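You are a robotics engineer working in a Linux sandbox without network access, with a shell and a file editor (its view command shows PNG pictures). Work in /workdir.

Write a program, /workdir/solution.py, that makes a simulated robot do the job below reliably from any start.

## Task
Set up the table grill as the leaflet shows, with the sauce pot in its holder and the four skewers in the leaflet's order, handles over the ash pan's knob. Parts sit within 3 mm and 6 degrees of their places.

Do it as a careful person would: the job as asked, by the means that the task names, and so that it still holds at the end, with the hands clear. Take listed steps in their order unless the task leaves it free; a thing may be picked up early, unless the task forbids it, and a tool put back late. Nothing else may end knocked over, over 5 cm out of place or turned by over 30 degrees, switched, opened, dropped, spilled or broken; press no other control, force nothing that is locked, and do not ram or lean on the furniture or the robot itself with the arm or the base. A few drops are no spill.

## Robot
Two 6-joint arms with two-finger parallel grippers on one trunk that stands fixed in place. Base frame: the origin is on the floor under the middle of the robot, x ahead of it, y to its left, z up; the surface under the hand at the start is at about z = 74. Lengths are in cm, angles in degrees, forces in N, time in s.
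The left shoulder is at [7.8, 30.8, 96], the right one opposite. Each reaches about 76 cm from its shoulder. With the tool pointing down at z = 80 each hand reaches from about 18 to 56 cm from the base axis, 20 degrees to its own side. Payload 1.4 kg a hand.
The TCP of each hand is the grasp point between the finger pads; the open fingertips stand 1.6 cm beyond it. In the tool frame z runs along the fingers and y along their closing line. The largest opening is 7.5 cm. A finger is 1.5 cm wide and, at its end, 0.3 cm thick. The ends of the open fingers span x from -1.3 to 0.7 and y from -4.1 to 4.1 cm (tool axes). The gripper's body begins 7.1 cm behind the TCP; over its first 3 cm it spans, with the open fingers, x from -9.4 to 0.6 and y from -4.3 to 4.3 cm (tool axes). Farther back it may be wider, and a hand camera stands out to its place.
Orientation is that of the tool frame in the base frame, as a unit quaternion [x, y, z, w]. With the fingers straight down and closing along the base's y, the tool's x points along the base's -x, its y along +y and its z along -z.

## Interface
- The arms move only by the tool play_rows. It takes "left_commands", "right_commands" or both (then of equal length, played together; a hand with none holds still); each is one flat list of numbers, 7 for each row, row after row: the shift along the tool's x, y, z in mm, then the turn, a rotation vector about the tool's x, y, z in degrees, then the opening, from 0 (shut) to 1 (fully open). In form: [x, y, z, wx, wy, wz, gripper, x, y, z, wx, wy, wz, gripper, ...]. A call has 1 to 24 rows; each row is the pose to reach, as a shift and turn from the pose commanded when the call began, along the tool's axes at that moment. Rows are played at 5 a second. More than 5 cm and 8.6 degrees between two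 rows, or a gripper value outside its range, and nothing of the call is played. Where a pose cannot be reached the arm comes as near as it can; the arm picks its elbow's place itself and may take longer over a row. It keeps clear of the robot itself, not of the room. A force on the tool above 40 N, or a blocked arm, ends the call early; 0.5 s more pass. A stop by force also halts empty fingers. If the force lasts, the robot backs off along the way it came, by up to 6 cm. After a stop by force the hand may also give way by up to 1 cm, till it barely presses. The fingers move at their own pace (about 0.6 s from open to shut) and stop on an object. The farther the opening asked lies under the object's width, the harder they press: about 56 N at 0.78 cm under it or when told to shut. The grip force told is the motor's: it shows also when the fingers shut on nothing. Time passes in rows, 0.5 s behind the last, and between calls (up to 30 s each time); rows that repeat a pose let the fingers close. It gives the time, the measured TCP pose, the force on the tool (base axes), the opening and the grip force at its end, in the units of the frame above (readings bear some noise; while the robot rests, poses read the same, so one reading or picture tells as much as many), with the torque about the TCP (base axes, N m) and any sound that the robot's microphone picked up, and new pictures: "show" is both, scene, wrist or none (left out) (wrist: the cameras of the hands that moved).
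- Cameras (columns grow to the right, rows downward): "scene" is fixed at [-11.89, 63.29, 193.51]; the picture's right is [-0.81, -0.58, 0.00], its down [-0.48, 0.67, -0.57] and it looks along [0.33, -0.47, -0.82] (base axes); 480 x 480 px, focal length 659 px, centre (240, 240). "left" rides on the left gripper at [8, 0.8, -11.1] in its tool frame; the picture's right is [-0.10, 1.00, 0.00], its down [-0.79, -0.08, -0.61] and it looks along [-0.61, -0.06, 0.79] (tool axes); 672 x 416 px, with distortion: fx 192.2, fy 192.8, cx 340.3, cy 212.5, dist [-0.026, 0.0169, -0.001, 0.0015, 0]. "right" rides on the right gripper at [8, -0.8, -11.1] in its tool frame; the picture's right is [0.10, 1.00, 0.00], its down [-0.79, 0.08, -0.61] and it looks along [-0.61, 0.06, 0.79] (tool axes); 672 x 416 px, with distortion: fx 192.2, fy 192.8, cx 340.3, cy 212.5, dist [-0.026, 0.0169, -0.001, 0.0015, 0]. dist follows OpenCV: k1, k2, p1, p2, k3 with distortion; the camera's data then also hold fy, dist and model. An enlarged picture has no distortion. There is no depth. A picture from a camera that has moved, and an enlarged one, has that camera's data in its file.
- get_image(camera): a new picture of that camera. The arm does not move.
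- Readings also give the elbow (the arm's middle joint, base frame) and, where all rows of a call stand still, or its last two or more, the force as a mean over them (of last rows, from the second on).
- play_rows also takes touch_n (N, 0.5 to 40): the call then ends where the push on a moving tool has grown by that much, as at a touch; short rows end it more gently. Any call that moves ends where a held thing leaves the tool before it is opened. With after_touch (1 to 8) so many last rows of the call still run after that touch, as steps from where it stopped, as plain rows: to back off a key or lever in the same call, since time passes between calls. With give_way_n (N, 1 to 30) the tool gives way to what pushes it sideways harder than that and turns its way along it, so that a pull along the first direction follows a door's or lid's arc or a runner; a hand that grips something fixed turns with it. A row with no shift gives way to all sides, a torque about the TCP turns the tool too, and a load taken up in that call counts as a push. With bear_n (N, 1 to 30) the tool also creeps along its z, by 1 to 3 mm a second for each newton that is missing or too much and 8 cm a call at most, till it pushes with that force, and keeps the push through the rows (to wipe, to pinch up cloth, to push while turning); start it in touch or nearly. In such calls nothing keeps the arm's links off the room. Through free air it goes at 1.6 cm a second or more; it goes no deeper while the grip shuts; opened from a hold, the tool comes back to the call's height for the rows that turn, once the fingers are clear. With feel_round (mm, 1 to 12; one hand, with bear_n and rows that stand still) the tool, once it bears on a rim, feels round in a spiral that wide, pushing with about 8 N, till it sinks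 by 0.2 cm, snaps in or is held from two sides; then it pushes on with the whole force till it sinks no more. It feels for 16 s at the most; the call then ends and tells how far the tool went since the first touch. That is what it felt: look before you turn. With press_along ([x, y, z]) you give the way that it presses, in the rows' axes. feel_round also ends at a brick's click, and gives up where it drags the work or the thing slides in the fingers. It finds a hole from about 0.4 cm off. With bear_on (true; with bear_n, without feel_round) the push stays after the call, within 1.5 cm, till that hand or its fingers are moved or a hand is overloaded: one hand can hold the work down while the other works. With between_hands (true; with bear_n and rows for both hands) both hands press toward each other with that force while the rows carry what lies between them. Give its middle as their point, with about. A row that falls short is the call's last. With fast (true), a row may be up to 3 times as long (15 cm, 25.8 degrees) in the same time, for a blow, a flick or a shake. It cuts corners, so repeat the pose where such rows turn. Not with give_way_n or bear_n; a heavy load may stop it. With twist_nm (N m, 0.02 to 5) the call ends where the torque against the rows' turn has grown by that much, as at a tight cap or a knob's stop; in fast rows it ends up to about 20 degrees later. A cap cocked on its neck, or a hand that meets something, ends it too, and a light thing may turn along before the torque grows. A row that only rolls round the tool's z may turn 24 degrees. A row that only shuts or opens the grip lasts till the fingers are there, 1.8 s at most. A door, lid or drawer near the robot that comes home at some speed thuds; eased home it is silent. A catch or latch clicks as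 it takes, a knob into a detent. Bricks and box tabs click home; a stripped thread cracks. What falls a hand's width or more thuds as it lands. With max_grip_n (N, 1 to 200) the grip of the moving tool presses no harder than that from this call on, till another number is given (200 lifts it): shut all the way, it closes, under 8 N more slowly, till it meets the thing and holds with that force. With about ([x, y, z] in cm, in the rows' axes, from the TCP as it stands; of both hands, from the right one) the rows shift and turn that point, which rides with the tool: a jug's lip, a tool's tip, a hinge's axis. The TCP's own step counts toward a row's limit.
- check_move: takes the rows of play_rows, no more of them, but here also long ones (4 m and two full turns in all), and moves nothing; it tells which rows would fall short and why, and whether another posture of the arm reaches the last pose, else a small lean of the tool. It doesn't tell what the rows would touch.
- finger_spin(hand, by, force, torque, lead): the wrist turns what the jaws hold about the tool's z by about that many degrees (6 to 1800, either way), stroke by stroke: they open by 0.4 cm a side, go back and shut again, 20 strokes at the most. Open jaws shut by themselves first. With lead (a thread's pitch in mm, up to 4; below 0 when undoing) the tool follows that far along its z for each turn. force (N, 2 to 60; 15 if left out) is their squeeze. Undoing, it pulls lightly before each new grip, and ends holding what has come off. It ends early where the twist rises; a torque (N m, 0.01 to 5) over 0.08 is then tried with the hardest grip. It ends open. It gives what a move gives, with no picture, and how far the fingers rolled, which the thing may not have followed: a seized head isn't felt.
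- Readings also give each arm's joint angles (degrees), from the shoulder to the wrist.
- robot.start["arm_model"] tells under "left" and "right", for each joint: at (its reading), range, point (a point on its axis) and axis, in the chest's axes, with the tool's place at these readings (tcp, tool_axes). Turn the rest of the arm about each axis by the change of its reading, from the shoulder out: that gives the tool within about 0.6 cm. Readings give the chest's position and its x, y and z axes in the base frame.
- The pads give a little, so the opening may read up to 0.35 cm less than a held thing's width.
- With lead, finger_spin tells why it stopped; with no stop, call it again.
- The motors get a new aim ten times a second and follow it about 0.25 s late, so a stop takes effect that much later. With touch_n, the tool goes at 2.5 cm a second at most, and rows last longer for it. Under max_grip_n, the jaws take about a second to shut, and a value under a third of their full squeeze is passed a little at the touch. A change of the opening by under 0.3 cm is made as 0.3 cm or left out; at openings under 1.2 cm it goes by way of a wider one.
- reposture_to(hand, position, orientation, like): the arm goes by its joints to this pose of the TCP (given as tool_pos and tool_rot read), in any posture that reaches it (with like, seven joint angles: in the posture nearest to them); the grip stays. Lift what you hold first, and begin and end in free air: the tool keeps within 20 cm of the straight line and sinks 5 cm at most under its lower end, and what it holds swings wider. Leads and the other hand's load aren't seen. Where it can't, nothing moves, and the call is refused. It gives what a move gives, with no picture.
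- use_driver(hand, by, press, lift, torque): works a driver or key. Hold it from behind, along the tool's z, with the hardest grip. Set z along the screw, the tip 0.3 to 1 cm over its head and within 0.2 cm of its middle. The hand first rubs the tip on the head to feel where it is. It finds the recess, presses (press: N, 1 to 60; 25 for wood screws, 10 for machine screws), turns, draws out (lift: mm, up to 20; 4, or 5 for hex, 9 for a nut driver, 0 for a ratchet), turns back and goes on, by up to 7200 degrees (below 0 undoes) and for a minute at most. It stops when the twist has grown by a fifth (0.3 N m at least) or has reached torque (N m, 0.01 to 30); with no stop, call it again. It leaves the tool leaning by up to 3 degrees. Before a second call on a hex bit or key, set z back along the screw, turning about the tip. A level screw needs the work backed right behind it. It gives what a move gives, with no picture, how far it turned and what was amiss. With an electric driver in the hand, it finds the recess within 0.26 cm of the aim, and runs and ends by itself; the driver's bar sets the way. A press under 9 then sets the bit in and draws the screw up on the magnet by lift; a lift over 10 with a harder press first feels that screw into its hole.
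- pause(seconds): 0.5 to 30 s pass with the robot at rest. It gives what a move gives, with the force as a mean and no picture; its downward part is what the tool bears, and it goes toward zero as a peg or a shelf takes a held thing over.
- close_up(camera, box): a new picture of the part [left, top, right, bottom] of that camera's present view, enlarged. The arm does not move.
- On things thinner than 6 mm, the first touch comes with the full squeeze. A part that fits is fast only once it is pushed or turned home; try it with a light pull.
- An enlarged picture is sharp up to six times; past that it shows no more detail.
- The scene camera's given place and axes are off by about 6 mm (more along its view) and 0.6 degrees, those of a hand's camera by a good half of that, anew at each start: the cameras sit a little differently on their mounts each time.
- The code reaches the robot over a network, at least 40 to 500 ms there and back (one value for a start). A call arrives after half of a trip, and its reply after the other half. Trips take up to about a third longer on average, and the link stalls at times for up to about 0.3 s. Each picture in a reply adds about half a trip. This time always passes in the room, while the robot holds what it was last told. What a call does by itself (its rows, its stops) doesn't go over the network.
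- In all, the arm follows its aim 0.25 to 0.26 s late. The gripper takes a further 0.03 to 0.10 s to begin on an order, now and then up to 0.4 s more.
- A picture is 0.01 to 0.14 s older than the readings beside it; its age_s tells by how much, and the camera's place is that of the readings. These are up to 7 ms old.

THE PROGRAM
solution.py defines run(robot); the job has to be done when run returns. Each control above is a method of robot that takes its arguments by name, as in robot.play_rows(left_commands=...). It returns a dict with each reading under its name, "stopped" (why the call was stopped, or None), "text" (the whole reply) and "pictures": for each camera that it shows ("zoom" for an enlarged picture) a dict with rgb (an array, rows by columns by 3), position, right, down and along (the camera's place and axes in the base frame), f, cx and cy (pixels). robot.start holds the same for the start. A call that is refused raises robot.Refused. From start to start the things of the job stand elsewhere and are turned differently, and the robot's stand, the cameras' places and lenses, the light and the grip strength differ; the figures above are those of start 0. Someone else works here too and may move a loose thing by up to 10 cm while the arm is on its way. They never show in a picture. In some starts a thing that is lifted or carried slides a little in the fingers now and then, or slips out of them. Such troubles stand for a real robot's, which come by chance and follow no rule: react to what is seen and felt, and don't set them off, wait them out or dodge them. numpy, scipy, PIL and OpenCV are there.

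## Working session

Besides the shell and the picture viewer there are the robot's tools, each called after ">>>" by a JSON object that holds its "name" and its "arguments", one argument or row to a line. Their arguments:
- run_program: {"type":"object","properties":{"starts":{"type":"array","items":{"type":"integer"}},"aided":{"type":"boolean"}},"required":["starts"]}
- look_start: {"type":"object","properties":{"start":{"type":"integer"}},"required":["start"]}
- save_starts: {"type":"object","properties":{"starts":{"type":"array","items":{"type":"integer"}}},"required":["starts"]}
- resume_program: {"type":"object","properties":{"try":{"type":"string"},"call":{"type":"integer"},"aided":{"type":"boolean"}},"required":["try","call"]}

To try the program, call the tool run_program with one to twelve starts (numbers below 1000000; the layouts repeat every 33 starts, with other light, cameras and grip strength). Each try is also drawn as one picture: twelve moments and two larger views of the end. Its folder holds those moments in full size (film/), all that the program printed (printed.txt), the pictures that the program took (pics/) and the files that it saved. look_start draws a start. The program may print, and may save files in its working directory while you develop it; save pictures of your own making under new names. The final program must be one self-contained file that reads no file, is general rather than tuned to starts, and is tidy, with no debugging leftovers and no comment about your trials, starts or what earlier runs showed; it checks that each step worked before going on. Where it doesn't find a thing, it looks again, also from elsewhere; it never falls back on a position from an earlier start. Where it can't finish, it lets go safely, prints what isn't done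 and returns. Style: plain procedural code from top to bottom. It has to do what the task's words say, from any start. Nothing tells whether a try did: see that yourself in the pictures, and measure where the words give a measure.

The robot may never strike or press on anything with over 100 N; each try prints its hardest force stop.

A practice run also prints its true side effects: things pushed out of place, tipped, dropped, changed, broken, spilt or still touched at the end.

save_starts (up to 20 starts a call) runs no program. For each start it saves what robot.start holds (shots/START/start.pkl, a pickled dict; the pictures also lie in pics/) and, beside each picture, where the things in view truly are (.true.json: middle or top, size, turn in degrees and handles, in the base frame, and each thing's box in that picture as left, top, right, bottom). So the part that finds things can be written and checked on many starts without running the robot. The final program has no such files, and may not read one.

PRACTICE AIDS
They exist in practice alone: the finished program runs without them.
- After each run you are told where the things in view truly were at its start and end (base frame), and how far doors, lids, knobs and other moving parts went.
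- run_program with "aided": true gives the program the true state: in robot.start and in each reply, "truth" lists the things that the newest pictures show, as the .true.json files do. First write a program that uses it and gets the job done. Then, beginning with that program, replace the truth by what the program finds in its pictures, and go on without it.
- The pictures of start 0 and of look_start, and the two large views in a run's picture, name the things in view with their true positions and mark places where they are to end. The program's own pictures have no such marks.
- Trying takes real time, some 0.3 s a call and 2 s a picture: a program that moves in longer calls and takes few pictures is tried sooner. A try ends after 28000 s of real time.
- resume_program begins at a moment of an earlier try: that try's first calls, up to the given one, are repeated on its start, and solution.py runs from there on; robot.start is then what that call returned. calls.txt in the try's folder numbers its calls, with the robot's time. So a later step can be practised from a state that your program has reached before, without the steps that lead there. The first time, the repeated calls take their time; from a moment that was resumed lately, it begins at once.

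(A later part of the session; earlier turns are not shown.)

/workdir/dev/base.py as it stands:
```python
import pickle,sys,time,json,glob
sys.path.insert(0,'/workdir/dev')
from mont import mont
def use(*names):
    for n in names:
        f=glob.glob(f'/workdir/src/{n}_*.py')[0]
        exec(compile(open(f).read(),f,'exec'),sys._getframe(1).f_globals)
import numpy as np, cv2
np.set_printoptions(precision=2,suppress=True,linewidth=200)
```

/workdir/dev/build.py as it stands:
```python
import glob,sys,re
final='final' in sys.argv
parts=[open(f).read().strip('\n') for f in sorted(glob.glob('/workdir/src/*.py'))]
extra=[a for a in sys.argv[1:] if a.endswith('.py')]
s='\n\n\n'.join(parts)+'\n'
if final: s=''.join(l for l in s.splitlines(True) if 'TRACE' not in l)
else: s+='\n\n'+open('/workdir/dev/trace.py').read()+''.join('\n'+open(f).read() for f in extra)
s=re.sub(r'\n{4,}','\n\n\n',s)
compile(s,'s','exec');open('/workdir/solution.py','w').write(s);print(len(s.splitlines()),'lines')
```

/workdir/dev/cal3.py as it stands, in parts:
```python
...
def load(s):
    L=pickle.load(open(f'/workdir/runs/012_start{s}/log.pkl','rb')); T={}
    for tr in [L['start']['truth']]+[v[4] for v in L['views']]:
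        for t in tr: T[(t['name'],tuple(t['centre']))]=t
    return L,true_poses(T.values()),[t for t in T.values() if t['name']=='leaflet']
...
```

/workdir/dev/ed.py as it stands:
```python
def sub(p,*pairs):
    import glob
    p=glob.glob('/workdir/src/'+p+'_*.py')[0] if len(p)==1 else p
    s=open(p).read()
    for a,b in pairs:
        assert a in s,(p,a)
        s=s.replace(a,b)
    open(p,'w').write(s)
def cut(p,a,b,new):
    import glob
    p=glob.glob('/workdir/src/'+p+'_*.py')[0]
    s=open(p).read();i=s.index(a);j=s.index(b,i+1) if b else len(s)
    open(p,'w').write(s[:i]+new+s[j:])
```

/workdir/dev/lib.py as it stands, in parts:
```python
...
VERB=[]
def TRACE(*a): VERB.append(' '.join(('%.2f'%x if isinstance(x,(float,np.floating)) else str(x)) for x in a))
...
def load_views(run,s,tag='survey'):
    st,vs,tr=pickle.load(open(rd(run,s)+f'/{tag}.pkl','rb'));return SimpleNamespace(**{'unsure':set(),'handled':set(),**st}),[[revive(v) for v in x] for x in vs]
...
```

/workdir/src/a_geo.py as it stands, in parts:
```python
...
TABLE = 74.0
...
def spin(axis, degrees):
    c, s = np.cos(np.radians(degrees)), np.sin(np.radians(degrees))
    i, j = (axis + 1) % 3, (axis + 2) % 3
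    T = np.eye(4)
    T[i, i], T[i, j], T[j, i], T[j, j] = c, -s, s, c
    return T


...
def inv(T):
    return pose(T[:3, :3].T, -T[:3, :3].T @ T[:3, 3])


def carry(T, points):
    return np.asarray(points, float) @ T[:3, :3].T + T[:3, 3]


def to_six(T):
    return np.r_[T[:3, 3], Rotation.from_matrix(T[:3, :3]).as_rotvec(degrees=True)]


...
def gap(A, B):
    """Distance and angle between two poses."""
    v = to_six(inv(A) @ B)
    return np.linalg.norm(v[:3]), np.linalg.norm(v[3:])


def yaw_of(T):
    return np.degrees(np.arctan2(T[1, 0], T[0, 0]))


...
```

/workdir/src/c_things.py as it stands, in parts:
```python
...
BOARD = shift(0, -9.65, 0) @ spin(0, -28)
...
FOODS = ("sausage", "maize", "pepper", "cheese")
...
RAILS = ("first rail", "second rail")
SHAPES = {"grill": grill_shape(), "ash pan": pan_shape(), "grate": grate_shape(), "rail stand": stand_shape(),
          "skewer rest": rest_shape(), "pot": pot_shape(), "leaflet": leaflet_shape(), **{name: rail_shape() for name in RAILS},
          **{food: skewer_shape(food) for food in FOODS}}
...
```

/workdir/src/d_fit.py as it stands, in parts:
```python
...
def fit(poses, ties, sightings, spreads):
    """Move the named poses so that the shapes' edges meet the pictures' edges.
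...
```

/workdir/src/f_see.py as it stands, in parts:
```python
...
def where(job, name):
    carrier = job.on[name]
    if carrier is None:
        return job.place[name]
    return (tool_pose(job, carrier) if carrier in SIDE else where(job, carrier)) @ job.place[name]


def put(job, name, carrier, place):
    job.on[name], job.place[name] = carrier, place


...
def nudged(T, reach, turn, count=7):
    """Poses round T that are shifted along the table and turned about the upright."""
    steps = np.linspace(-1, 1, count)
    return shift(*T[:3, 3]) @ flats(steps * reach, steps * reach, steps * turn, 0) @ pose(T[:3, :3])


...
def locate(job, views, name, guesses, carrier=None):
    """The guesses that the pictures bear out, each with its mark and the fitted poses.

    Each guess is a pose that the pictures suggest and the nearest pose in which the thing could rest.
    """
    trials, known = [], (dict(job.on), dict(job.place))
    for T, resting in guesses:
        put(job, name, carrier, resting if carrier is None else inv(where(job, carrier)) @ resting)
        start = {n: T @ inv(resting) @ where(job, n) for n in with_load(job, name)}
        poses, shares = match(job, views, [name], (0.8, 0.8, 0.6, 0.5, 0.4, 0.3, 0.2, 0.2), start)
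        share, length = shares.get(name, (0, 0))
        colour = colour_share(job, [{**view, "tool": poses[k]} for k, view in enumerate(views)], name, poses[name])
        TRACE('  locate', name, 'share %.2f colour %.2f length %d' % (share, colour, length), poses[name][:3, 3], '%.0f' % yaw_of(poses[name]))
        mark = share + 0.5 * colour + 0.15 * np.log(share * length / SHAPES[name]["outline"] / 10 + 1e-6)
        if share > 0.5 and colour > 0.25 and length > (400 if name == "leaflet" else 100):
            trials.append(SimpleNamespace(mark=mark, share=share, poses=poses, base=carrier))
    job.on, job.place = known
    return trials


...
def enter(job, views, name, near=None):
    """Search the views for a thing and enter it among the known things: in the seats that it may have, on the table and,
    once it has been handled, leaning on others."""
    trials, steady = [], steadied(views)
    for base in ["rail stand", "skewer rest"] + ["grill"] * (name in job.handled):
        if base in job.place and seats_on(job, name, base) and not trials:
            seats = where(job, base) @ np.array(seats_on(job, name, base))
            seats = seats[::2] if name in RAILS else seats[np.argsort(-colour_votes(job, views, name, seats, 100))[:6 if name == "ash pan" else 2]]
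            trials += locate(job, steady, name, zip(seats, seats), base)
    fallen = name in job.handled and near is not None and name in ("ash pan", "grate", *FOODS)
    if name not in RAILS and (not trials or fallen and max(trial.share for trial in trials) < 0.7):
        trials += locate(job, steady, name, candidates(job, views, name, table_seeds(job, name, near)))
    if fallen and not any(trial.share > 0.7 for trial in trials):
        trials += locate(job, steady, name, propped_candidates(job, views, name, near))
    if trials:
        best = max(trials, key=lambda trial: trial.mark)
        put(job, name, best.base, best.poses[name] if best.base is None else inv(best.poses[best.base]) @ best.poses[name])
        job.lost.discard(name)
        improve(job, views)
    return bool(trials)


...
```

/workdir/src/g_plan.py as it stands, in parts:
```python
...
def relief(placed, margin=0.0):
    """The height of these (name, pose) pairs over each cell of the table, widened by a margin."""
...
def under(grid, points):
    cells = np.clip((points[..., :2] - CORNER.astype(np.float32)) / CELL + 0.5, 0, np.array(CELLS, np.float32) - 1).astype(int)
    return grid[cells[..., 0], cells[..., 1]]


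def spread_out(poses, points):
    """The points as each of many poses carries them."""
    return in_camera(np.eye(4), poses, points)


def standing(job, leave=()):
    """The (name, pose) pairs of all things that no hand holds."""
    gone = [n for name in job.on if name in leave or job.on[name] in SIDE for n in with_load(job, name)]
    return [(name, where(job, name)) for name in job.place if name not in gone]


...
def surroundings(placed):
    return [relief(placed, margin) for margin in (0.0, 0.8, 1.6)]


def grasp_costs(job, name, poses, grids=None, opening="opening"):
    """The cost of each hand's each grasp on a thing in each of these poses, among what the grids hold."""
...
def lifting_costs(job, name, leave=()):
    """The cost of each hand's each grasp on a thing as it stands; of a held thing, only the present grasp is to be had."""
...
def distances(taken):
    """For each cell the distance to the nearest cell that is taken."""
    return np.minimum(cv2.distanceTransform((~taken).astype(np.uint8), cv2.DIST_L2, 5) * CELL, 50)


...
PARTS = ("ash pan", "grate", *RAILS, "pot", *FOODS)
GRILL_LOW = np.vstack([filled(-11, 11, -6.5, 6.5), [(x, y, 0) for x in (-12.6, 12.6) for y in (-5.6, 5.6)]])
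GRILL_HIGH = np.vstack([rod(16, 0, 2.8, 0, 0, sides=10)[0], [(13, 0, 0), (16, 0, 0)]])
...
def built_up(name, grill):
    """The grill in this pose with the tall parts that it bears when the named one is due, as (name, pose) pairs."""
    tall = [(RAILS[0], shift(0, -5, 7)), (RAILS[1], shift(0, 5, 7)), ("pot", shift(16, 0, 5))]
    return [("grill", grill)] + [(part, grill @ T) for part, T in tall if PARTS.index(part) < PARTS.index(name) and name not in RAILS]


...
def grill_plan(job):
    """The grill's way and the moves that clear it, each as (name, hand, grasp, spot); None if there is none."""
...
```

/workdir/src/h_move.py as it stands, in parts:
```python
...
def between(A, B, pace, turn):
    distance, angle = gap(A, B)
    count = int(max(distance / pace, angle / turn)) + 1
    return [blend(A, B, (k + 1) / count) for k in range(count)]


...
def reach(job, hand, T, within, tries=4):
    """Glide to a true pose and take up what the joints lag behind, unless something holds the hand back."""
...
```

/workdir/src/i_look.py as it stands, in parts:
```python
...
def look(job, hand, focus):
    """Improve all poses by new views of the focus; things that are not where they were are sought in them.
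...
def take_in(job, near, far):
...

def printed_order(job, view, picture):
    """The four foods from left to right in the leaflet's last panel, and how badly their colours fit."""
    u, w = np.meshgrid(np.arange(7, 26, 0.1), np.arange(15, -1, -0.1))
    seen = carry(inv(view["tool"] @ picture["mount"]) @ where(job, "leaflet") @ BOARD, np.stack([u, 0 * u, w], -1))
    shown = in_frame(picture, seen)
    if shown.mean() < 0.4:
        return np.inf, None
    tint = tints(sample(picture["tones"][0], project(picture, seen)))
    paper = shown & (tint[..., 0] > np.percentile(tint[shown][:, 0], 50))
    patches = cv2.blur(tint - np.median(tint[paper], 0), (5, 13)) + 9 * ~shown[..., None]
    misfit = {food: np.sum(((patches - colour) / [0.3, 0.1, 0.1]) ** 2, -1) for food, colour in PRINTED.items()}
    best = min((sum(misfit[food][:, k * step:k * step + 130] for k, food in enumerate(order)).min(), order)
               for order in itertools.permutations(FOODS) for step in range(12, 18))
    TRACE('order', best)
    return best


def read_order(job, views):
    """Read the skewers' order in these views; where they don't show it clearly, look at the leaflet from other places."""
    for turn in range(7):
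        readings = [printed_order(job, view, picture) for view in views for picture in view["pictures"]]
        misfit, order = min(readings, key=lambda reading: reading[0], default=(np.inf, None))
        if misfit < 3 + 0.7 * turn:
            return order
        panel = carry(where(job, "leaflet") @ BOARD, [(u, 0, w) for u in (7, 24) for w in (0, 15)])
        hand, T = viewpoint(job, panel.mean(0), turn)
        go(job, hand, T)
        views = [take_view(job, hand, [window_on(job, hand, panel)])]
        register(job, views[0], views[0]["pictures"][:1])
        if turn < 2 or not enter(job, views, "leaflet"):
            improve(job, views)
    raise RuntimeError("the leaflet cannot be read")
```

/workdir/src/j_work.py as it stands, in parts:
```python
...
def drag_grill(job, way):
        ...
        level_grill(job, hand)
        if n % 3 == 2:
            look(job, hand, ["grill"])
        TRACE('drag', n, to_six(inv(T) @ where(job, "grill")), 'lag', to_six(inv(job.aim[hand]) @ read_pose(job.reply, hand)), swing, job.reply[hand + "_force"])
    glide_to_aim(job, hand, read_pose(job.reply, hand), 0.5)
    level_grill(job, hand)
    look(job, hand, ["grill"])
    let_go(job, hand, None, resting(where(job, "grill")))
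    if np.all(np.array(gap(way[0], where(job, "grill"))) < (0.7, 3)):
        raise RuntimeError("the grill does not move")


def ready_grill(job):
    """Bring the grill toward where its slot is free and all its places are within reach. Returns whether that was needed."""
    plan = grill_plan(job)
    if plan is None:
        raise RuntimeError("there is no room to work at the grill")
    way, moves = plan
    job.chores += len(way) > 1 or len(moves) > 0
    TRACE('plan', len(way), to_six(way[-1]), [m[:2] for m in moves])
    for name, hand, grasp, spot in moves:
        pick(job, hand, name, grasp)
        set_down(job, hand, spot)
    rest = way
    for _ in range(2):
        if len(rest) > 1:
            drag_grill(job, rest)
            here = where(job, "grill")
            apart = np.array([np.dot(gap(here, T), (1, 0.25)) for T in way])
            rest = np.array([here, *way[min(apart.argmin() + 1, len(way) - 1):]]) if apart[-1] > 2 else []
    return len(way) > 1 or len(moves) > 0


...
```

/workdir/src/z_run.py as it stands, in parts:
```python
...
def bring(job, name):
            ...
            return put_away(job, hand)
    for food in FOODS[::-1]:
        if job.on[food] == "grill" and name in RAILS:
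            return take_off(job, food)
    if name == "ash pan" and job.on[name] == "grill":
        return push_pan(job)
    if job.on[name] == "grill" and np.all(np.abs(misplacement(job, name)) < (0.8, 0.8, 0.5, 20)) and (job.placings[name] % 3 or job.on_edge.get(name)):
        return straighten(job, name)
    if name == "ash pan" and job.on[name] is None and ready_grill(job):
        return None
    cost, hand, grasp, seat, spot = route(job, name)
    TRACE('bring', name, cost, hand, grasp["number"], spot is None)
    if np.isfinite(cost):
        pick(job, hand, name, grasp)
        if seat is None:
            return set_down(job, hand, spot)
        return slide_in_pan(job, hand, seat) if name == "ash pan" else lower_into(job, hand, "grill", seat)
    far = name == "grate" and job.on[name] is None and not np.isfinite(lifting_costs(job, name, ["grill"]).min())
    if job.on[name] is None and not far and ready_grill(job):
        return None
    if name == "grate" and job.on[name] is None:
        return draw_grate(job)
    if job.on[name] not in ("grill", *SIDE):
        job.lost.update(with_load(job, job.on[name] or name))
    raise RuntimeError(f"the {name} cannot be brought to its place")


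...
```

```bash
cd /workdir/dev && grep -n -B22 "grill does not move" ../runs/031_start13/trace.txt | cut -c1-210; grep -n "order\|leaflet\|TROUBLE" ../runs/031_start26/trace.txt | cut -c1-160 | head -50
```

```text
78-[70 198 259] drag 8 [ 1.38 -0.36 -0.   -1.38 -0.04 -4.29] lag [-2.63 -1.75 -0.05  3.85 -5.33  2.17] 1.17 [-0.3, -6.1, 2.5]
79-[71 203 263] drag 9 [ 1.18 -0.44 -0.14 -2.13  0.08 -3.7 ] lag [-3.41 -1.7  -0.09  4.43 -5.57  5.91] 0.19 [0.6, -8.1, 3.4]
80-[72 207 266] drag 10 [ 0.65 -0.06 -0.09 -1.86  0.06 -2.9 ] lag [-3.77 -1.52 -0.14  4.05 -6.17  8.77] 0.43 [-3.5, -9.2, 0.7]
81-[76 212 274] look 8 rl corr 0.24 0.4 *grill 0.69/10111 
82-[83 223 282] look 9 rl corr 0.18 0.3 *grill 0.77/10523 
83-[88 231 289]   register 0 0.70 [-0.02  0.09 -0.12  0.37  0.03  0.41]
84-[88 231 289] look 10 rl corr 0.17 0.4 *grill 0.76/10833 grate 0.47/3859 
85-[89 238 292]   reach [0.07 0.09] [0.07 0.02 0.08]
86-[92 238 295] look 11 rl corr 0.12 0.1 *grill 0.76/10505 grate 0.48/2660 
87-[92 238 295] home grill None 3.60 [0.09 0.07]
88-[93 244 298]   reach [0.08 0.15] [-0.08 -0.   -0.13]
89-[96 244 300] look 12 rl corr 0.12 0.2 *grill 0.75/9701 
90-[96 244 300] home grill None 0 [0.18 0.08]
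91-[97 247 301] closed grill 0.38 [-0.02  0.17 -0.06 -0.34  0.    0.17]
92-[98 251 306] drag 0 [ 0.89 -0.12 -0.12 -0.85  0.03 -3.98] lag [-0.41 -0.02  0.11  0.73  0.03  4.19] 0.00 [-1.9, -1.6, -0.4]
93-[99 255 310] drag 1 [ 0.88 -0.05 -0.13 -1.12  0.03 -2.78] lag [-0.97 -0.07  0.1   1.04 -0.59  6.97] 0.04 [-1.5, -1.2, -0.5]
94-[103 258 316] look 13 rl corr 0.19 0.3 *grill 0.72/8849 
95-[103 258 316] drag 2 [ 0.81  0.29  0.14 -0.53  0.23 -2.06] lag [-1.6  -0.11  0.13  1.23 -1.71  8.13] 0.73 [-1.4, -3.0, -0.7]
96-[104 264 320] drag 3 [ 0.75  0.33  0.23 -0.15 -0.   -1.26] lag [-2.23  0.07  0.06  0.93 -2.71  9.38] 1.48 [0.0, -4.2, -0.9]
97-[105 267 323] drag 4 [ 0.6   0.31  0.27  0.34  0.   -0.56] lag [-2.8   0.21  0.05  0.53 -3.73  9.93] 1.46 [0.7, -6.0, 0.3]
98-[109 272 331] look 14 rl corr 0.19 0.2 *grill 0.78/8830 
99-[116 283 340] look 15 rl corr 0.15 0.4 *grill 0.78/10959 
100:[116 283 340] TROUBLE the grill does not move
28:[25 54 90]   locate leaflet share 0.90 colour 0.84 length 503 [101.24   4.73  74.  ] -90
29:[25 54 90]   locate leaflet share 0.54 colour 0.62 length 652 [ 84.22 -56.76  74.  ] -71
30:[25 54 91]   locate leaflet share 0.46 colour 0.75 length 792 [ 80.79 -46.29  74.  ] -71
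59:[59 157 182] order (np.float64(26.81073797332404), ('pepper', 'maize', 'cheese', 'sausage'))
60:[59 157 182] order (np.float64(28.175075424298196), ('pepper', 'cheese', 'maize', 'sausage'))
62:[63 166 189] order (np.float64(25.325990840719516), ('pepper', 'cheese', 'maize', 'sausage'))
63:[63 166 189] order (np.float64(25.890778453794212), ('pepper', 'cheese', 'maize', 'sausage'))
65:[70 188 208]   locate leaflet share 0.54 colour 0.47 length 713 [101.71   4.33  74.  ] -91
66:[70 188 208]   locate leaflet share 0.50 colour 0.27 length 618 [100.93  -2.91  74.  ] -91
67:[70 188 208]   locate leaflet share 0.55 colour 0.24 length 490 [ 99.94 -16.08  74.  ] -93
68:[70 188 208] order (np.float64(35.33615771467456), ('pepper', 'cheese', 'maize', 'sausage'))
69:[70 188 208] order (np.float64(31.20722147982722), ('pepper', 'cheese', 'maize', 'sausage'))
71:[77 211 222]   locate leaflet share 0.31 colour 0.83 length 560 [ 97.09 -70.89  74.  ] -33
72:[77 211 222]   locate leaflet share 0.49 colour 0.57 length 463 [ 98.77 -80.33  74.  ] -47
73:[77 211 222]   locate leaflet share 0.40 colour 0.81 length 477 [ 90.29 -65.37  74.  ] -58
74:[77 211 222] order (np.float64(28.993326307750895), ('pepper', 'maize', 'cheese', 'sausage'))
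75:[77 211 222] order (np.float64(31.051273946347507), ('pepper', 'cheese', 'maize', 'sausage'))
77:[81 220 229]   locate leaflet share 0.45 colour 0.81 length 636 [100.89 -51.72  74.  ] -64
78:[81 220 229]   locate leaflet share 0.41 colour 0.83 length 809 [ 90.7  -48.54  74.  ] -59
79:[81 220 229]   locate leaflet share 0.31 colour 0.82 length 855 [ 90.95 -55.35  74.  ] -49
80:[81 220 229] order (np.float64(28.21665417312001), ('pepper', 'cheese', 'maize', 'sausage'))
81:[81 220 229] order (np.float64(28.898726849610203), ('pepper', 'cheese', 'maize', 'sausage'))
83:[88 243 243]   locate leaflet share 0.49 colour 0.78 length 535 [ 84.98 -50.29  74.  ] -67
84:[88 243 243]   locate leaflet share 0.40 colour 0.80 length 533 [ 90.65 -64.07  74.  ] -67
85:[88 243 243]   locate leaflet share 0.38 colour 0.80 length 572 [ 95.6 -64.   74. ] -77
86:[88 243 243] order (np.float64(48.327198097803404), ('maize', 'sausage', 'cheese', 'pepper'))
87:[88 243 243] order (np.float64(48.86377915460088), ('cheese', 'maize', 'pepper', 'sausage'))
89:[94 264 255]   locate leaflet share 0.52 colour 0.82 length 696 [ 95.12 -51.52  74.  ] -68
90:[94 264 255]   locate leaflet share 0.46 colour 0.84 length 784 [ 92.65 -49.95  74.  ] -64
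91:[94 264 255]   locate leaflet share 0.40 colour 0.83 length 784 [ 90.83 -48.46  74.  ] -59
92:[94 264 256] TROUBLE the leaflet cannot be read
94:[99 276 263] order (np.float64(6.094679410639021), ('sausage', 'maize', 'pepper', 'cheese'))
95:[99 276 263] order (np.float64(1.5937837308703129), ('sausage', 'maize', 'pepper', 'cheese'))
116:[123 341 310] TROUBLE dropped ash pan
150:[172 473 409]   locate leaflet share 0.45 colour 0.87 length 1229 [ 94.58 -55.17  74.  ] -52
151:[172 473 409]   locate leaflet share 0.48 colour 0.86 length 1173 [ 98.26 -59.86  74.  ] -52
152:[172 473 409]   locate leaflet share 0.57 colour 0.85 length 1416 [ 87.01 -45.43  74.  ] -52
430:[583 1421 1211] TROUBLE the right arm was stopped: stopped in row 7 (right hand): the held thing left the tool; the commanded pose is now the measured one
512:[693 1671 1433] TROUBLE dropped cheese
```

```bash
cd /workdir/dev && cat > /tmp/a.py <<'E'
from lib import *
job,vs=load_views(31,26)
ims=[p['rgb'] for v in vs[1] for p in v['pictures']]
print([i.shape for i in ims])
im=np.vstack([np.hstack(ims[:2]),np.hstack(ims[2:4])])
cv2.imwrite('/workdir/view/a.png',cv2.resize(im,None,fx=1300/im.shape[1],fy=1300/im.shape[1])[...,::-1])
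import json
for f in glob.glob('/workdir/shots/26/pics/*.true.json'):
    d=json.load(open(f)); d=d if isinstance(d,list) else d.get('things',d)
    print([t for t in d if 'leaf' in str(t)])
E
./py /tmp/a.py; grep -n -A14 "leaflet" ../src/c_things.py | head -60; sed -n 1,58p ../runs/031_start26/trace.txt | cut -c1-130
```

```text
[(416, 672, 3), (416, 672, 3), (416, 672, 3), (416, 672, 3)]
[]
[]
[]
86:def leaflet_shape():
87-    """Origin under the middle of its easel; the board faces -y, and BOARD is the frame of its printed face."""
88-    shape = make_shape([("paper", carry(BOARD, box(-21, 21, 0, 0.3, 0, 29.7)))], step=0.8)
89-    shape["bulk"] = [box(-21, 21, 2.33 * k - 9.65, 9.65, 0, 4.4 * k + 4.4) for k in range(6)]
90-    return shape
91-
92-
93-FOODS = ("sausage", "maize", "pepper", "cheese")
94-SLOTS = (-7.2, -2.4, 2.4, 7.2)
95-RAILS = ("first rail", "second rail")
96-SHAPES = {"grill": grill_shape(), "ash pan": pan_shape(), "grate": grate_shape(), "rail stand": stand_shape(),
97:          "skewer rest": rest_shape(), "pot": pot_shape(), "leaflet": leaflet_shape(), **{name: rail_shape() for name in RAILS},
98-          **{food: skewer_shape(food) for food in FOODS}}
99-
100-
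101-def finger_solids(opening, grow=0.0):
102-    """The two fingers in the tool's frame; each cut gives z, the front's x, the back's x and the thickness."""
103-    cuts = [(1.55 + grow, 0.52, -0.65, 0.25), (0.6, 0.52, -1.56, 0.45), (-1, 0.62, -2.65, 0.6), (-2.5, 0.79, -3.57, 0.98),
104-            (-4, 0.94, -4.59, 1.45), (-5.5, 1.1, -7.1, 1.9), (-6.9, 1.1, -10, 2.7)]
105-    inner, solids = opening / 2 - grow, []
106-    for s in (-1, 1):
107-        rings = [[(front + grow, s * inner, z), (back - grow, s * inner, z), (back - grow, s * (inner + 0.2 + 2 * grow), z),
108-                  (front + grow, s * (inner + thick + 2 * grow), z)] for z, front, back, thick in cuts]
109-        solids += [np.array(rings[i:i + 2]) for i in range(len(cuts) - 1)]
110-    return solids
111-
[12 24 22] mount left [ 0.46 -0.04 -0.65  0.   -0.   -0.  ] {'tips': (np.float64(0.4057957319332216), np.float64(5017.486771286438
[25 54 48] mount right [-0.22 -0.03 -0.09 -0.   -0.    0.  ] {'tips': (np.float64(0.5183309009791162), np.float64(4720.44993550138
[25 54 51]   locate grill share 0.85 colour 0.80 length 3296 [ 56.95 -21.96  74.  ] -91
[25 54 51]   locate grill share 0.70 colour 0.78 length 3328 [ 57.   -21.98  74.  ] 89
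[25 54 51]   locate grill share 0.37 colour 0.76 length 3260 [ 56.95 -25.64  74.  ] 90
[25 54 51]   locate grill share 0.70 colour 0.78 length 3328 [ 56.97 -22.01  74.  ] 89
[25 54 56]   locate grill share 0.86 colour 0.76 length 3616 [ 58.04 -21.38  74.  ] -88
[25 54 56]   locate grill share 0.72 colour 0.78 length 3284 [ 58.12 -21.38  74.  ] 92
[25 54 56]   locate grill share 0.65 colour 0.78 length 3299 [ 57.02 -21.24  74.  ] 93
[25 54 56]   locate grill share 0.72 colour 0.78 length 3280 [ 58.17 -21.39  74.  ] 92
[25 54 56]   register 1 0.85 [-0.02 -0.03 -0.01  0.06 -0.03 -0.11]
[25 54 56]   register 0 0.91 [-0.04 -0.01 -0.11 -0.28 -0.17  0.33]
[25 54 61]   locate ash pan share 0.74 colour 0.64 length 6408 [52.51  2.05 74.  ] 8
[25 54 61]   locate ash pan share 0.56 colour 0.62 length 6534 [50.68 14.28 74.  ] -172
[25 54 62]   locate ash pan share 0.35 colour 0.60 length 6250 [57.56  6.84 74.  ] 97
[25 54 66]   locate rail stand share 0.82 colour 0.65 length 3856 [54.22 22.12 74.  ] -7
[25 54 66]   locate rail stand share 0.82 colour 0.62 length 3850 [54.2  22.12 74.  ] 173
[25 54 66]   locate rail stand share 0.60 colour 0.55 length 3553 [47.7  22.87 74.  ] -7
[25 54 74]   locate skewer rest share 0.65 colour 0.39 length 6344 [ 51.12 -58.09  74.  ] -110
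[25 54 74]   locate skewer rest share 0.47 colour 0.31 length 6028 [ 52.88 -53.89  74.  ] -110
[25 54 75]   locate skewer rest share 0.28 colour 0.39 length 6421 [ 47.23 -56.9   74.  ] -136
[25 54 81]   locate grate share 0.10 colour 0.74 length 12443 [ 29.44 -27.7   74.  ] 90
[25 54 81]   locate grate share 0.09 colour 0.75 length 12527 [ 29.49 -25.38  74.  ] 89
[25 54 82]   locate grate share 0.11 colour 0.73 length 12700 [ 29.59 -18.07  74.  ] 90
[25 54 85]   locate pot share 0.87 colour 0.69 length 815 [ 44.13 -36.37  74.  ] -4
[25 54 86]   locate pot share 0.87 colour 0.69 length 815 [ 44.12 -36.33  74.  ] 15
[25 54 86]   locate pot share 0.87 colour 0.69 length 815 [ 44.13 -36.35  74.  ] 7
[25 54 90]   locate leaflet share 0.90 colour 0.84 length 503 [101.24   4.73  74.  ] -90
[25 54 90]   locate leaflet share 0.54 colour 0.62 length 652 [ 84.22 -56.76  74.  ] -71
[25 54 91]   locate leaflet share 0.46 colour 0.75 length 792 [ 80.79 -46.29  74.  ] -71
[25 54 92]   locate first rail share 0.79 colour 0.50 length 2927 [54.04 20.06 74.44] -7
[25 54 92]   locate first rail share 0.81 colour 0.50 length 4050 [54.56 24.44 74.44] -7
[25 54 94]   locate second rail share 0.79 colour 0.50 length 2928 [54.02 20.06 74.45] -7
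[25 54 95]   locate sausage share 0.79 colour 0.79 length 1044 [ 50.21 -60.49  77.33] -110
[25 54 96]   locate sausage share 0.62 colour 0.00 length 887 [ 50.38 -60.66  77.33] 70
[25 54 98]   locate maize share 0.84 colour 0.71 length 1291 [ 53.51 -51.46  77.32] -110
[25 54 98]   locate maize share 0.58 colour 0.00 length 1048 [ 53.5  -51.46  77.32] 70
[25 54 100]   locate pepper share 0.75 colour 0.71 length 1790 [ 48.56 -65.1   77.34] -110
[25 54 100]   locate pepper share 0.64 colour 0.00 length 1719 [ 48.57 -65.12  77.34] 70
[25 54 102]   locate cheese share 0.85 colour 0.72 length 1342 [ 51.9  -56.07  77.32] -110
[25 54 103]   locate cheese share 0.68 colour 0.00 length 1179 [ 52.03 -56.11  77.31] 70
[32 89 126]   register 0 0.80 [-0.22  0.13  0.09 -0.97 -0.32  0.11]
[32 89 129]   locate grate share 0.11 colour 0.62 length 13705 [ 29.15 -72.22  74.  ] 90
[32 89 129]   locate grate share 0.10 colour 0.65 length 13333 [ 29.05 -75.77  74.  ] 90
[32 89 130]   locate grate share 0.13 colour 0.63 length 13038 [ 29.   -78.56  74.  ] 90
[38 102 139]   register 0 0.84 [ 0.3  -0.3   0.01  0.52  0.19 -0.16]
[38 102 143]   locate grate share 0.14 colour 0.52 length 9718 [ 29.4  -13.92  74.  ] 90
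[38 102 143]   locate grate share 0.13 colour 0.48 length 7524 [25.37 -7.63 74.  ] 2
[38 102 144]   locate grate share 0.12 colour 0.53 length 6787 [ 25.41 -11.32  74.  ] 177
[46 123 157]   register 0 0.77 [-0.08  0.13  0.32  0.25 -0.5  -0.4 ]
[46 123 158]   locate grate share 0.08 colour 0.62 length 12681 [29.74 -1.21 74.  ] 89
[46 123 158]   locate grate share 0.09 colour 0.63 length 11915 [29.7 -3.2 74. ] 89
[46 123 158]   locate grate share 0.06 colour 0.63 length 13609 [29.72  1.93 74.  ] 87
[52 136 167]   register 0 0.80 [ 0.15 -0.13  0.11 -0.35  0.5   0.05]
[52 136 169]   locate grate share 0.76 colour 0.67 length 5443 [74.59  4.77 74.  ] 177
[52 136 169]   locate grate share 0.75 colour 0.65 length 5429 [74.55  4.82 74.  ] -3
[52 136 169]   locate grate share 0.66 colour 0.62 length 5956 [72.87  4.89 74.  ] -3
[59 157 182]   register 0 0.79 [ 0.18  0.12  0.25 -0.3   0.2  -0.17]
```

View /workdir/view/a.png

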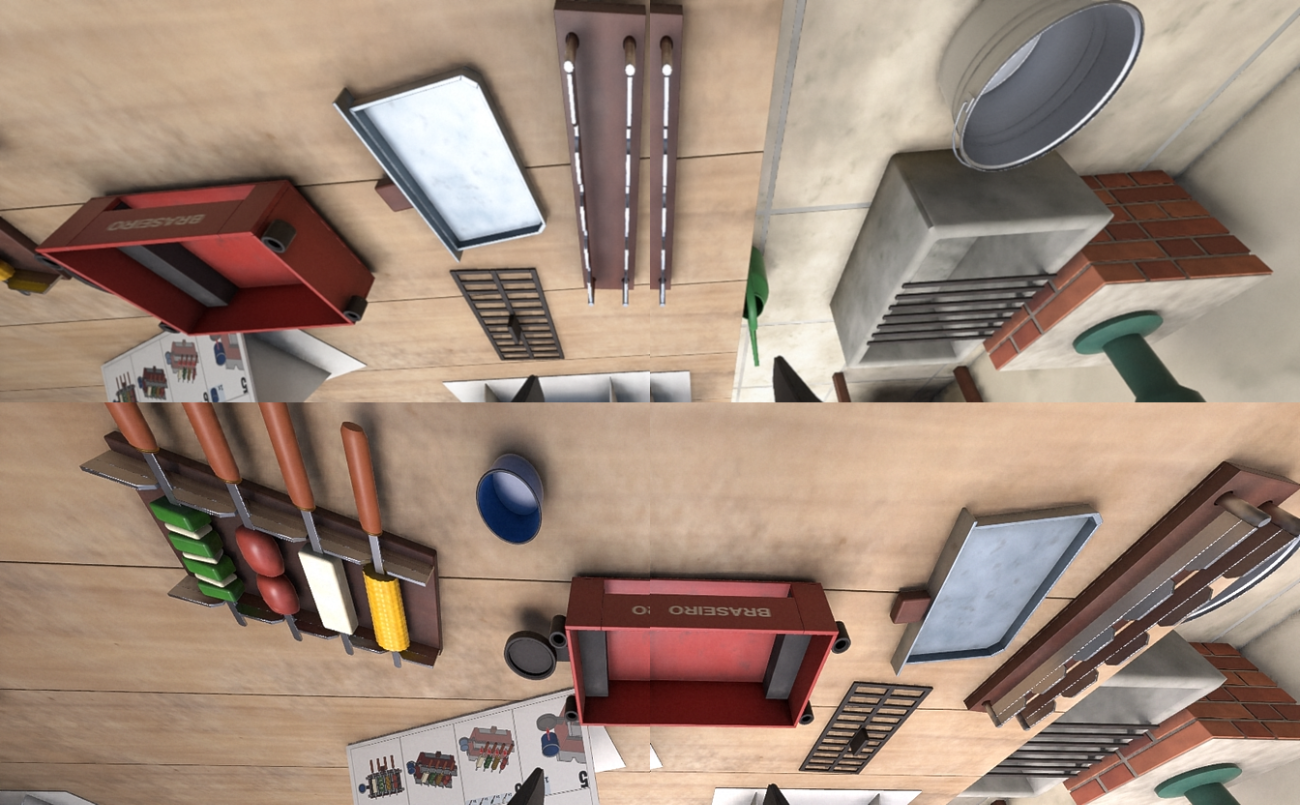

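```bash
cd /workdir/dev && cat > /tmp/a.py <<'E'
from lib import *
import re
for d in sorted(glob.glob('/workdir/runs/03[01]_start*')):
    got=None
    N=sorted(int(re.findall(r'look(\d+)',f)[0]) for f in glob.glob(d+'/look*.pkl'))
    for n in N:
        st,v,tr=pickle.load(open(f'{d}/look{n}.pkl','rb'))
        if n==N[0]: first=st
        t=[t for t in tr or [] if t['name']=='leaflet']
        if t: got=t[0];break
    T=first['place']['leaflet']
    print(d[-12:], got and (got['centre'],got.get('turn',got.get('yaw'))), carry(T,SHAPES['leaflet']['middle']),'%.0f'%yaw_of(T), [l.split('order')[1][13:18] for l in open(d+'/trace.txt') if '] order' in l][:8])
print(got)
E
./py /tmp/a.py; sed -n 78,90p ../src/c_things.py; grep -n "COLOURS" -A8 ../src/d_fit.py | head -60
```

```text
/030_start10 ([78.2, -46.1, 87.3], -106.0) [ 77.3  -45.89  87.  ] -106 ['0.837', '0.770']
/030_start11 ([90.6, -42.4, 87.3], -98.0) [ 87.97 -40.81  87.04] -98 ['0.791']
/030_start13 ([95.1, 15.0, 87.3], 90.0) [ 83.21 -34.58  87.11] -81 ['0.833']
/030_start15 ([69.2, -28.9, 87.3], -85.0) [ 67.61 -29.87  87.01] -85 ['0.796', '0.994']
/030_start17 ([85.3, -27.6, 87.3], -102.0) [ 83.46 -28.14  87.09] -100 ['1.106', '0.774']
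/030_start18 ([74.9, -38.5, 87.3], -92.0) [ 75.04 -38.69  86.96] -91 ['27.87', '0.856']
/030_start19 ([95.1, 30.0, 87.3], 90.0) [ 80.07 -17.47  87.08] -104 ['0.681', '0.761']
/030_start20 ([76.1, -56.6, 87.3], -94.0) [ 74.91 -56.62  86.98] -93 ['0.889', '0.933']
/030_start23 ([74.9, -36.6, 87.3], -78.0) [ 73.26 -37.92  87.  ] -79 ['2.352', '0.726']
/030_start61 ([90.1, 15.0, 87.3], 90.0) [ 78.87 -29.9   87.08] -109 ['0.789', '0.832']
/031_start13 ([95.1, 15.0, 87.3], 90.0) [ 83.59 -34.85  87.11] -82 ['0.883']
/031_start17 ([85.3, -27.6, 87.3], -102.0) [ 83.61 -28.26  87.08] -101 ['1.096', '0.700']
/031_start19 None [ 79.91 -16.98  87.08] -104 ['0.676', '0.783']
/031_start20 ([76.1, -56.6, 87.3], -94.0) [ 75.44 -56.69  86.96] -93 ['0.953', '1.011']
/031_start25 ([81.9, -25.0, 87.3], -90.0) [ 80.84 -25.88  87.06] -89 ['25.84', '0.789']
/031_start26 ([81.3, -49.5, 87.3], -71.0) [ 92.65 -52.42  87.04] -68 ['26.81', '28.17', '25.32', '25.89', '35.33', '31.20', '28.99', '31.05']
/031_start30 ([69.2, -29.8, 87.3], -80.0) [ 67.84 -30.44  86.97] -80 ['2.473', '0.833']
/031_start32 ([72.8, -31.9, 87.3], -93.0) [ 71.3  -32.3   87.01] -93 ['0.729', '0.646']
{'name': 'leaflet', 'centre': [72.8, -31.9, 87.3], 'size': [42.0, 19.3, 26.5], 'yaw': -93.0, 'tilt': 0, 'foot_top_z': [74.0, 100.5]}
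            parts += [("red", rod(0, 0, 1.37, y + s * 1.05, y + s * 1.94, 1, 0.63, sides=16)) for s in (-1, 1)]
    return make_shape(parts)


BLADE = make_shape([("mirror", box(-0.35, 0.35, a, b, -0.12, 0.12)) for a, b in ((-7.5, -3.9), (3.9, 7.6))], step=0.15)
BOARD = shift(0, -9.65, 0) @ spin(0, -28)


def leaflet_shape():
    """Origin under the middle of its easel; the board faces -y, and BOARD is the frame of its printed face."""
    shape = make_shape([("paper", carry(BOARD, box(-21, 21, 0, 0.3, 0, 29.7)))], step=0.8)
    shape["bulk"] = [box(-21, 21, 2.33 * k - 9.65, 9.65, 0, 4.4 * k + 4.4) for k in range(6)]
    return shape
184:COLOURS = {"red": (-0.9, 0.65, -0.05, 0.55, 0.22, 0.12), "steel": (0.0, -0.19, -0.21, 0.45, 0.07, 0.08),
185-           "brown": (-0.85, 0.14, -0.08, 0.4, 0.07, 0.07), "black": (-1.0, -0.06, -0.13, 0.35, 0.07, 0.08),
186-           "blue": (-1.0, -0.5, -0.6, 0.4, 0.25, 0.17), "handle": (-0.38, 0.32, 0.06, 0.3, 0.08, 0.08),
187-           "yellow": (-0.05, 0.05, 0.7, 0.4, 0.12, 0.28), "cream": (0.25, -0.13, -0.12, 0.3, 0.07, 0.08),
188-           "green": (-0.8, -0.48, 0.38, 0.55, 0.18, 0.22), "paper": (0.05, -0.09, -0.16, 0.3, 0.06, 0.06),
189-           "wood": (-0.15, 0.0, 0.0, 0.35, 0.045, 0.055)}
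190-
191-
192-def tints(rgb):
--
197:    model = np.array(COLOURS[colour], np.float32)
198-    return np.exp(-0.5 * np.sum(((tint - model[:3]) / model[3:]) ** 2, -1))
199-
200-
201-def colour_maps(picture, wood):
202-    """For each colour, how surely each pixel has it, at half the picture's size and with a blank border."""
203-    if "colours" not in picture:
204-        tint = tints(picture["tones"][0][::2, ::2]) - wood
205:        like = np.array([likeness(tint, colour) for colour in COLOURS])
206-        sure = like / (like + like[-1] + 0.03)
207-        sure[-1] = like[-1] / (like[-1] + 0.1)
208-        picture["colours"] = np.pad(sure, ((0, 0), (1, 1), (1, 1)))
209-    return picture["colours"]
210-
211-
212-def colour_scores(picture, maps, seen, colours):
213-    cells = np.clip(project(picture, seen) / 2 + 1.5, 0, np.array(maps.shape[:0:-1]) - 1).astype(int)
```

```bash
cd /workdir/dev && cp -r ../src src_bak7 && cat > /tmp/e.py <<'E'
from ed import *
# leaflet: legibility counts
sub('i',('''def printed_order(job, view, picture):
    """The four foods from left to right in the leaflet's last panel, and how badly their colours fit."""''','''def printed_order(view, picture, leaflet):
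    """How badly the colours fit in the last panel of a leaflet in this pose, and its four foods from left to right."""'''),
('''@ where(job, "leaflet") @ BOARD, np.stack''','''@ leaflet @ BOARD, np.stack'''),
('''    best = min((sum(misfit[food][:, k * step:k * step + 130] for k, food in enumerate(order)).min(), order)
               for order in itertools.permutations(FOODS) for step in range(12, 18))
    TRACE('order', best)
    return best
''','''    return min((sum(misfit[food][:, k * step:k * step + 130] for k, food in enumerate(order)).min(), order)
               for order in itertools.permutations(FOODS) for step in range(12, 18))


def best_reading(views, leaflet):
    return min((printed_order(view, picture, leaflet) for view in views for picture in view["pictures"]), key=lambda reading: reading[0])
'''),
('''        readings = [printed_order(job, view, picture) for view in views for picture in view["pictures"]]
        misfit, order = min(readings, key=lambda reading: reading[0], default=(np.inf, None))
''','''        misfit, order = best_reading(views, where(job, "leaflet"))
        TRACE('order', misfit, order)
'''),
('''        if turn < 2 or not enter(job, views, "leaflet"):''','''        if turn == 0 or not enter(job, views, "leaflet"):'''))
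sub('f',('''        if share > 0.5 and colour > 0.25 and length > (400 if name == "leaflet" else 100):
            trials.append(SimpleNamespace(mark=mark, share=share, poses=poses, base=carrier))''','''        legible = name == "leaflet" and best_reading(views, poses[name])[0] < 3
        if name == "leaflet": TRACE('  legible', best_reading(views, poses[name]))
        if legible or share > 0.5 and colour > 0.25 and length > (400 if name == "leaflet" else 100):
            trials.append(SimpleNamespace(mark=mark + legible, share=share, poses=poses, base=carrier))'''),
('''        best = max(trials, key=lambda trial: trial.mark)
        put(job, name, best.base, best.poses[name] if best.base is None else inv(best.poses[best.base]) @ best.poses[name])
''','''        best = max(trials, key=lambda trial: trial.mark)
        T = best.poses[name] if best.base is None else inv(best.poses[best.base]) @ best.poses[name]
        turned = name in RACKS and name in job.place and gap(T, job.place[name])[1] > 90
        put(job, name, best.base, T @ spin(2, 180 * turned))
'''),
('''    for base in ["rail stand", "skewer rest"] + ["grill"] * (name in job.handled):''','''    for base in RACKS + ("grill",) * (name in job.handled):'''),
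('''    once it has been handled, leaning on others."""''','''    once it has been handled, leaning on others. A rack looks alike from both sides, so it is taken to face as it did."""'''))
sub('c',('''RAILS = ("first rail", "second rail")
''','''RAILS = ("first rail", "second rail")
RACKS = ("rail stand", "skewer rest")
'''))
E
./py /tmp/e.py; grep -n '"rail stand", "skewer rest"' ../src/*; cat > /tmp/a.py <<'E'
from lib import *
import time
for run,s in [(31,26),(31,13),(31,19),(31,25),(30,18),(30,61)]:
    job,vs=load_views(run,s)
    job.lens={h:job.lens[h] for h in job.lens}
    VERB.clear(); t=time.time()
    views=take_in(job,*vs)
    print(run,s,time.time()-t,'\n  '.join(l for l in VERB if 'leaflet' in l or 'legible' in l), to_six(job.place['leaflet']),best_reading(views,where(job,'leaflet')))
E
./py /tmp/a.py
```

```text
../src/c_things.py:96:RACKS = ("rail stand", "skewer rest")
../src/i_look.py:188:        if job.on[name] is None or name in focus and job.on[name] in ("rail stand", "skewer rest"):
../src/i_look.py:273:        for name in ("ash pan", "rail stand", "skewer rest", "grate", "pot", "leaflet", *RAILS, *FOODS):
../src/z_run.py:3:THINGS = ("grill", "ash pan", "rail stand", "skewer rest", "grate", "pot", "leaflet", *RAILS, *FOODS)
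../src/z_run.py:96:    needed = ("grill", "rail stand", "skewer rest", *PARTS) if name == "ash pan" else ("grill", job.on.get(name), name)
31 26 13.749651193618774   locate leaflet share 0.90 colour 0.84 length 503 [101.24   4.73  74.  ] -90
    legible (inf, None)
    locate leaflet share 0.54 colour 0.62 length 652 [ 84.22 -56.76  74.  ] -71
    legible (np.float64(27.245897358091845), ('maize', 'pepper', 'cheese', 'sausage'))
    locate leaflet share 0.46 colour 0.75 length 792 [ 80.79 -46.29  74.  ] -71
    legible (np.float64(0.9468175737854619), ('sausage', 'maize', 'pepper', 'cheese')) [ 80.79 -46.29  74.    -0.    -0.   -71.43] (np.float64(0.9082565130584536), ('sausage', 'maize', 'pepper', 'cheese'))
31 13 16.498045206069946   locate leaflet share 0.88 colour 0.78 length 869 [ 86.07 -34.41  74.  ] -82
    legible (np.float64(0.9181770663659558), ('sausage', 'maize', 'pepper', 'cheese'))
    locate leaflet share 0.57 colour 0.73 length 868 [ 85.94 -30.71  74.  ] -82
    legible (np.float64(0.9347449130361717), ('sausage', 'maize', 'pepper', 'cheese'))
    locate leaflet share 0.50 colour 0.65 length 879 [ 85.22 -25.26  74.  ] -82
    legible (np.float64(2.846130115371935), ('sausage', 'maize', 'pepper', 'cheese')) [ 86.1  -34.49  74.07  -0.07   0.03 -81.73] (np.float64(0.8835380532065887), ('sausage', 'maize', 'pepper', 'cheese'))
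31 19 15.984668016433716   locate leaflet share 0.91 colour 0.75 length 1052 [ 82.89 -18.02  74.  ] -104
    legible (np.float64(0.6954964797271106), ('sausage', 'maize', 'pepper', 'cheese'))
    locate leaflet share 0.54 colour 0.66 length 1093 [ 80.67 -24.16  74.  ] -104
    legible (np.float64(20.96681509484494), ('maize', 'pepper', 'cheese', 'sausage'))
    locate leaflet share 0.58 colour 0.70 length 1070 [ 83.36 -13.63  74.  ] -104
    legible (np.float64(0.6488358902069579), ('sausage', 'maize', 'pepper', 'cheese')) [  82.37  -17.6    74.03   -0.05    0.05 -104.2 ] (np.float64(0.6766836755566045), ('sausage', 'maize', 'pepper', 'cheese'))
31 25 15.858501434326172   locate leaflet share 0.86 colour 0.75 length 865 [ 83.87 -25.91  74.  ] -89
    legible (np.float64(0.7992880920759519), ('sausage', 'maize', 'pepper', 'cheese'))
    locate leaflet share 0.57 colour 0.63 length 899 [ 83.5  -31.96  74.  ] -90
    legible (np.float64(45.88555996597721), ('maize', 'cheese', 'pepper', 'sausage'))
    locate leaflet share 0.55 colour 0.65 length 902 [ 82.6  -20.44  74.  ] -90
    legible (np.float64(0.7508436633428005), ('sausage', 'maize', 'pepper', 'cheese')) [ 83.38 -25.81  74.02   0.13   0.15 -89.45] (np.float64(0.7899163331914056), ('sausage', 'maize', 'pepper', 'cheese'))
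30 18 17.248167753219604   locate leaflet share 0.89 colour 0.71 length 1007 [ 77.6  -38.37  74.  ] -91
    legible (np.float64(0.8275151914940078), ('sausage', 'maize', 'pepper', 'cheese'))
    locate leaflet share 0.81 colour 0.73 length 1011 [ 76.59 -37.74  74.  ] -91
    legible (np.float64(0.7950160419738066), ('sausage', 'maize', 'pepper', 'cheese'))
    locate leaflet share 0.58 colour 0.70 length 945 [ 76.64 -35.38  74.  ] -91
    legible (np.float64(0.8332216802501506), ('sausage', 'maize', 'pepper', 'cheese')) [ 77.36 -38.49  73.92   0.     0.02 -90.89] (np.float64(0.8566475835624036), ('sausage', 'maize', 'pepper', 'cheese'))
30 61 17.991087675094604   locate leaflet share 0.90 colour 0.76 length 1114 [ 81.76 -31.15  74.  ] -108
    legible (np.float64(0.8053378683525266), ('sausage', 'maize', 'pepper', 'cheese'))
    locate leaflet share 0.90 colour 0.77 length 1113 [ 81.68 -31.44  74.  ] -108
    legible (np.float64(0.7672378315493805), ('sausage', 'maize', 'pepper', 'cheese'))
    locate leaflet share 0.51 colour 0.70 length 1258 [ 79.14 -34.49  74.  ] -108
    legible (np.float64(0.4865806076817793), ('sausage', 'maize', 'pepper', 'cheese')) [  81.28  -30.42   74.01   -0.02    0.06 -108.6 ] (np.float64(0.7617961888176612), ('sausage', 'maize', 'pepper', 'cheese'))
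```

```bash
cd /workdir/dev && cat > /tmp/e.py <<'E'
from ed import *
sub('i',('''job.on[name] in ("rail stand", "skewer rest"):''','''job.on[name] in RACKS:'''),
('''("ash pan", "rail stand", "skewer rest", "grate", "pot", "leaflet", *RAILS, *FOODS):''','''THINGS[1:]:'''))
sub('z',('''THINGS = ("grill", "ash pan", "rail stand", "skewer rest", "grate", "pot", "leaflet", *RAILS, *FOODS)
''',''),
('''("grill", "rail stand", "skewer rest", *PARTS)''','''("grill", *RACKS, *PARTS)'''),
('''    if name == "ash pan" and job.on[name] is None and ready_grill(job):
        return None
''','''    if name == "ash pan" and job.on[name] is None and ready_grill(job, name):
        return None
'''),
('''not far and ready_grill(job):''','''not far and ready_grill(job, name):'''))
sub('c',('''RACKS = ("rail stand", "skewer rest")
''','''RACKS = ("rail stand", "skewer rest")
THINGS = ("grill", "ash pan", *RACKS, "grate", "pot", "leaflet", *RAILS, *FOODS)
'''))
sub('j',('''def ready_grill(job):
    """Bring the grill toward where its slot is free and all its places are within reach. Returns whether that was needed."""
    plan = grill_plan(job)
    if plan is None:
        raise RuntimeError("there is no room to work at the grill")
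''','''def ready_grill(job, due):
    """Bring the grill toward where its slot is free and all its places are within reach. Returns whether that was needed."""
    plan = grill_plan(job) or plan_aside(job)
    if plan is None:
        job.lost.add(due)
        raise RuntimeError("there is no room to work at the grill")
'''),
('''    if np.all(np.array(gap(way[0], where(job, "grill"))) < (0.7, 3)):
''','''    moved, left = (np.dot(gap(T, where(job, "grill")), (1, 0.25)) for T in way[[0, -1]])
    if moved < 1.2 and left > 2:
'''))
open('/workdir/src/g_plan.py','a').write('''

def plan_aside(job):
    """A plan that only draws the grill a little away from the loose things that it keeps the hands from; None if there is none."""
    hemmed = [name for name in PARTS if job.on[name] is None and lifting_costs(job, name, ["grill"]).min() < np.inf == lifting_costs(job, name).min()]
    here, clear = where(job, "grill"), distances(relief(standing(job, ["grill"])) > TABLE + 0.1)
    for end in sorted(nudged(here, 7.5, 24), key=lambda T: np.dot(gap(here, T), (1, 0.25))) if hemmed else ():
        way = np.array([here, *between(here, end, 2, 10)])
        room = under(clear, spread_out(way, np.vstack([GRILL_LOW, GRILL_HIGH]))).min(1)
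        if room[-1] > 1.5 and room.min() >= min(room[0] - 0.3, 1.5) and len(way) > 2:
            grids = [surroundings(standing(job, [name, "grill"]) + built_up(name, end)) for name in hemmed]
            if all(grasp_costs(job, name, where(job, name)[None], grid).min() < 2 for name, grid in zip(hemmed, grids)):
                return way, []
    return None
''')
E
./py /tmp/e.py; cat > /tmp/a.py <<'E'
from lib import *
import time
st=pickle.load(open('/workdir/runs/031_start19/state_51.pkl','rb')); job=SimpleNamespace(**st)
t=time.time();p=plan_aside(job); print(time.time()-t,[to_six(T) for T in p[0]])
job.place['grill']=p[0][-1]; job.chores+=1
p=grill_plan(job); print(len(p[0]),to_six(p[0][-1]),[(m[0],m[1],to_six(m[3])) for m in p[1]])
E
./py /tmp/a.py
```

```text
0.3276231288909912 [array([45.89,  4.65, 74.  ,  0.1 ,  0.01,  2.36]), array([46.72,  2.98, 74.  ,  0.1 ,  0.01,  2.36]), array([47.55,  1.31, 74.  ,  0.1 ,  0.01,  2.36]), array([48.39, -0.35, 74.  ,  0.1 ,  0.01,  2.36])]
8 [ 44.39  11.65  74.     0.     0.   -57.64] [('ash pan', 'left', array([43.36, 35.78, 74.  ,  0.  ,  0.  , 71.63]))]
```

```bash
cd /workdir && ls runs/031_start13 | grep -v "look\|state_"; ls runs/031_start13/film | head -30; ls runs/029_start49; python3 dev/build.py
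```

```text
calls.txt
film
film.png
pics
printed.txt
solution.py
survey.pkl
trace.txt
00_0s.png
01_43s.png
02_116s.png
03_173s.png
04_251s.png
05_363s.png
06_454s.png
07_633s.png
08_874s.png
09_1075s.png
10_1258s.png
11_1397s.png
calls.txt
film
film.png
pics
printed.txt
solution.py
2350 lines
```

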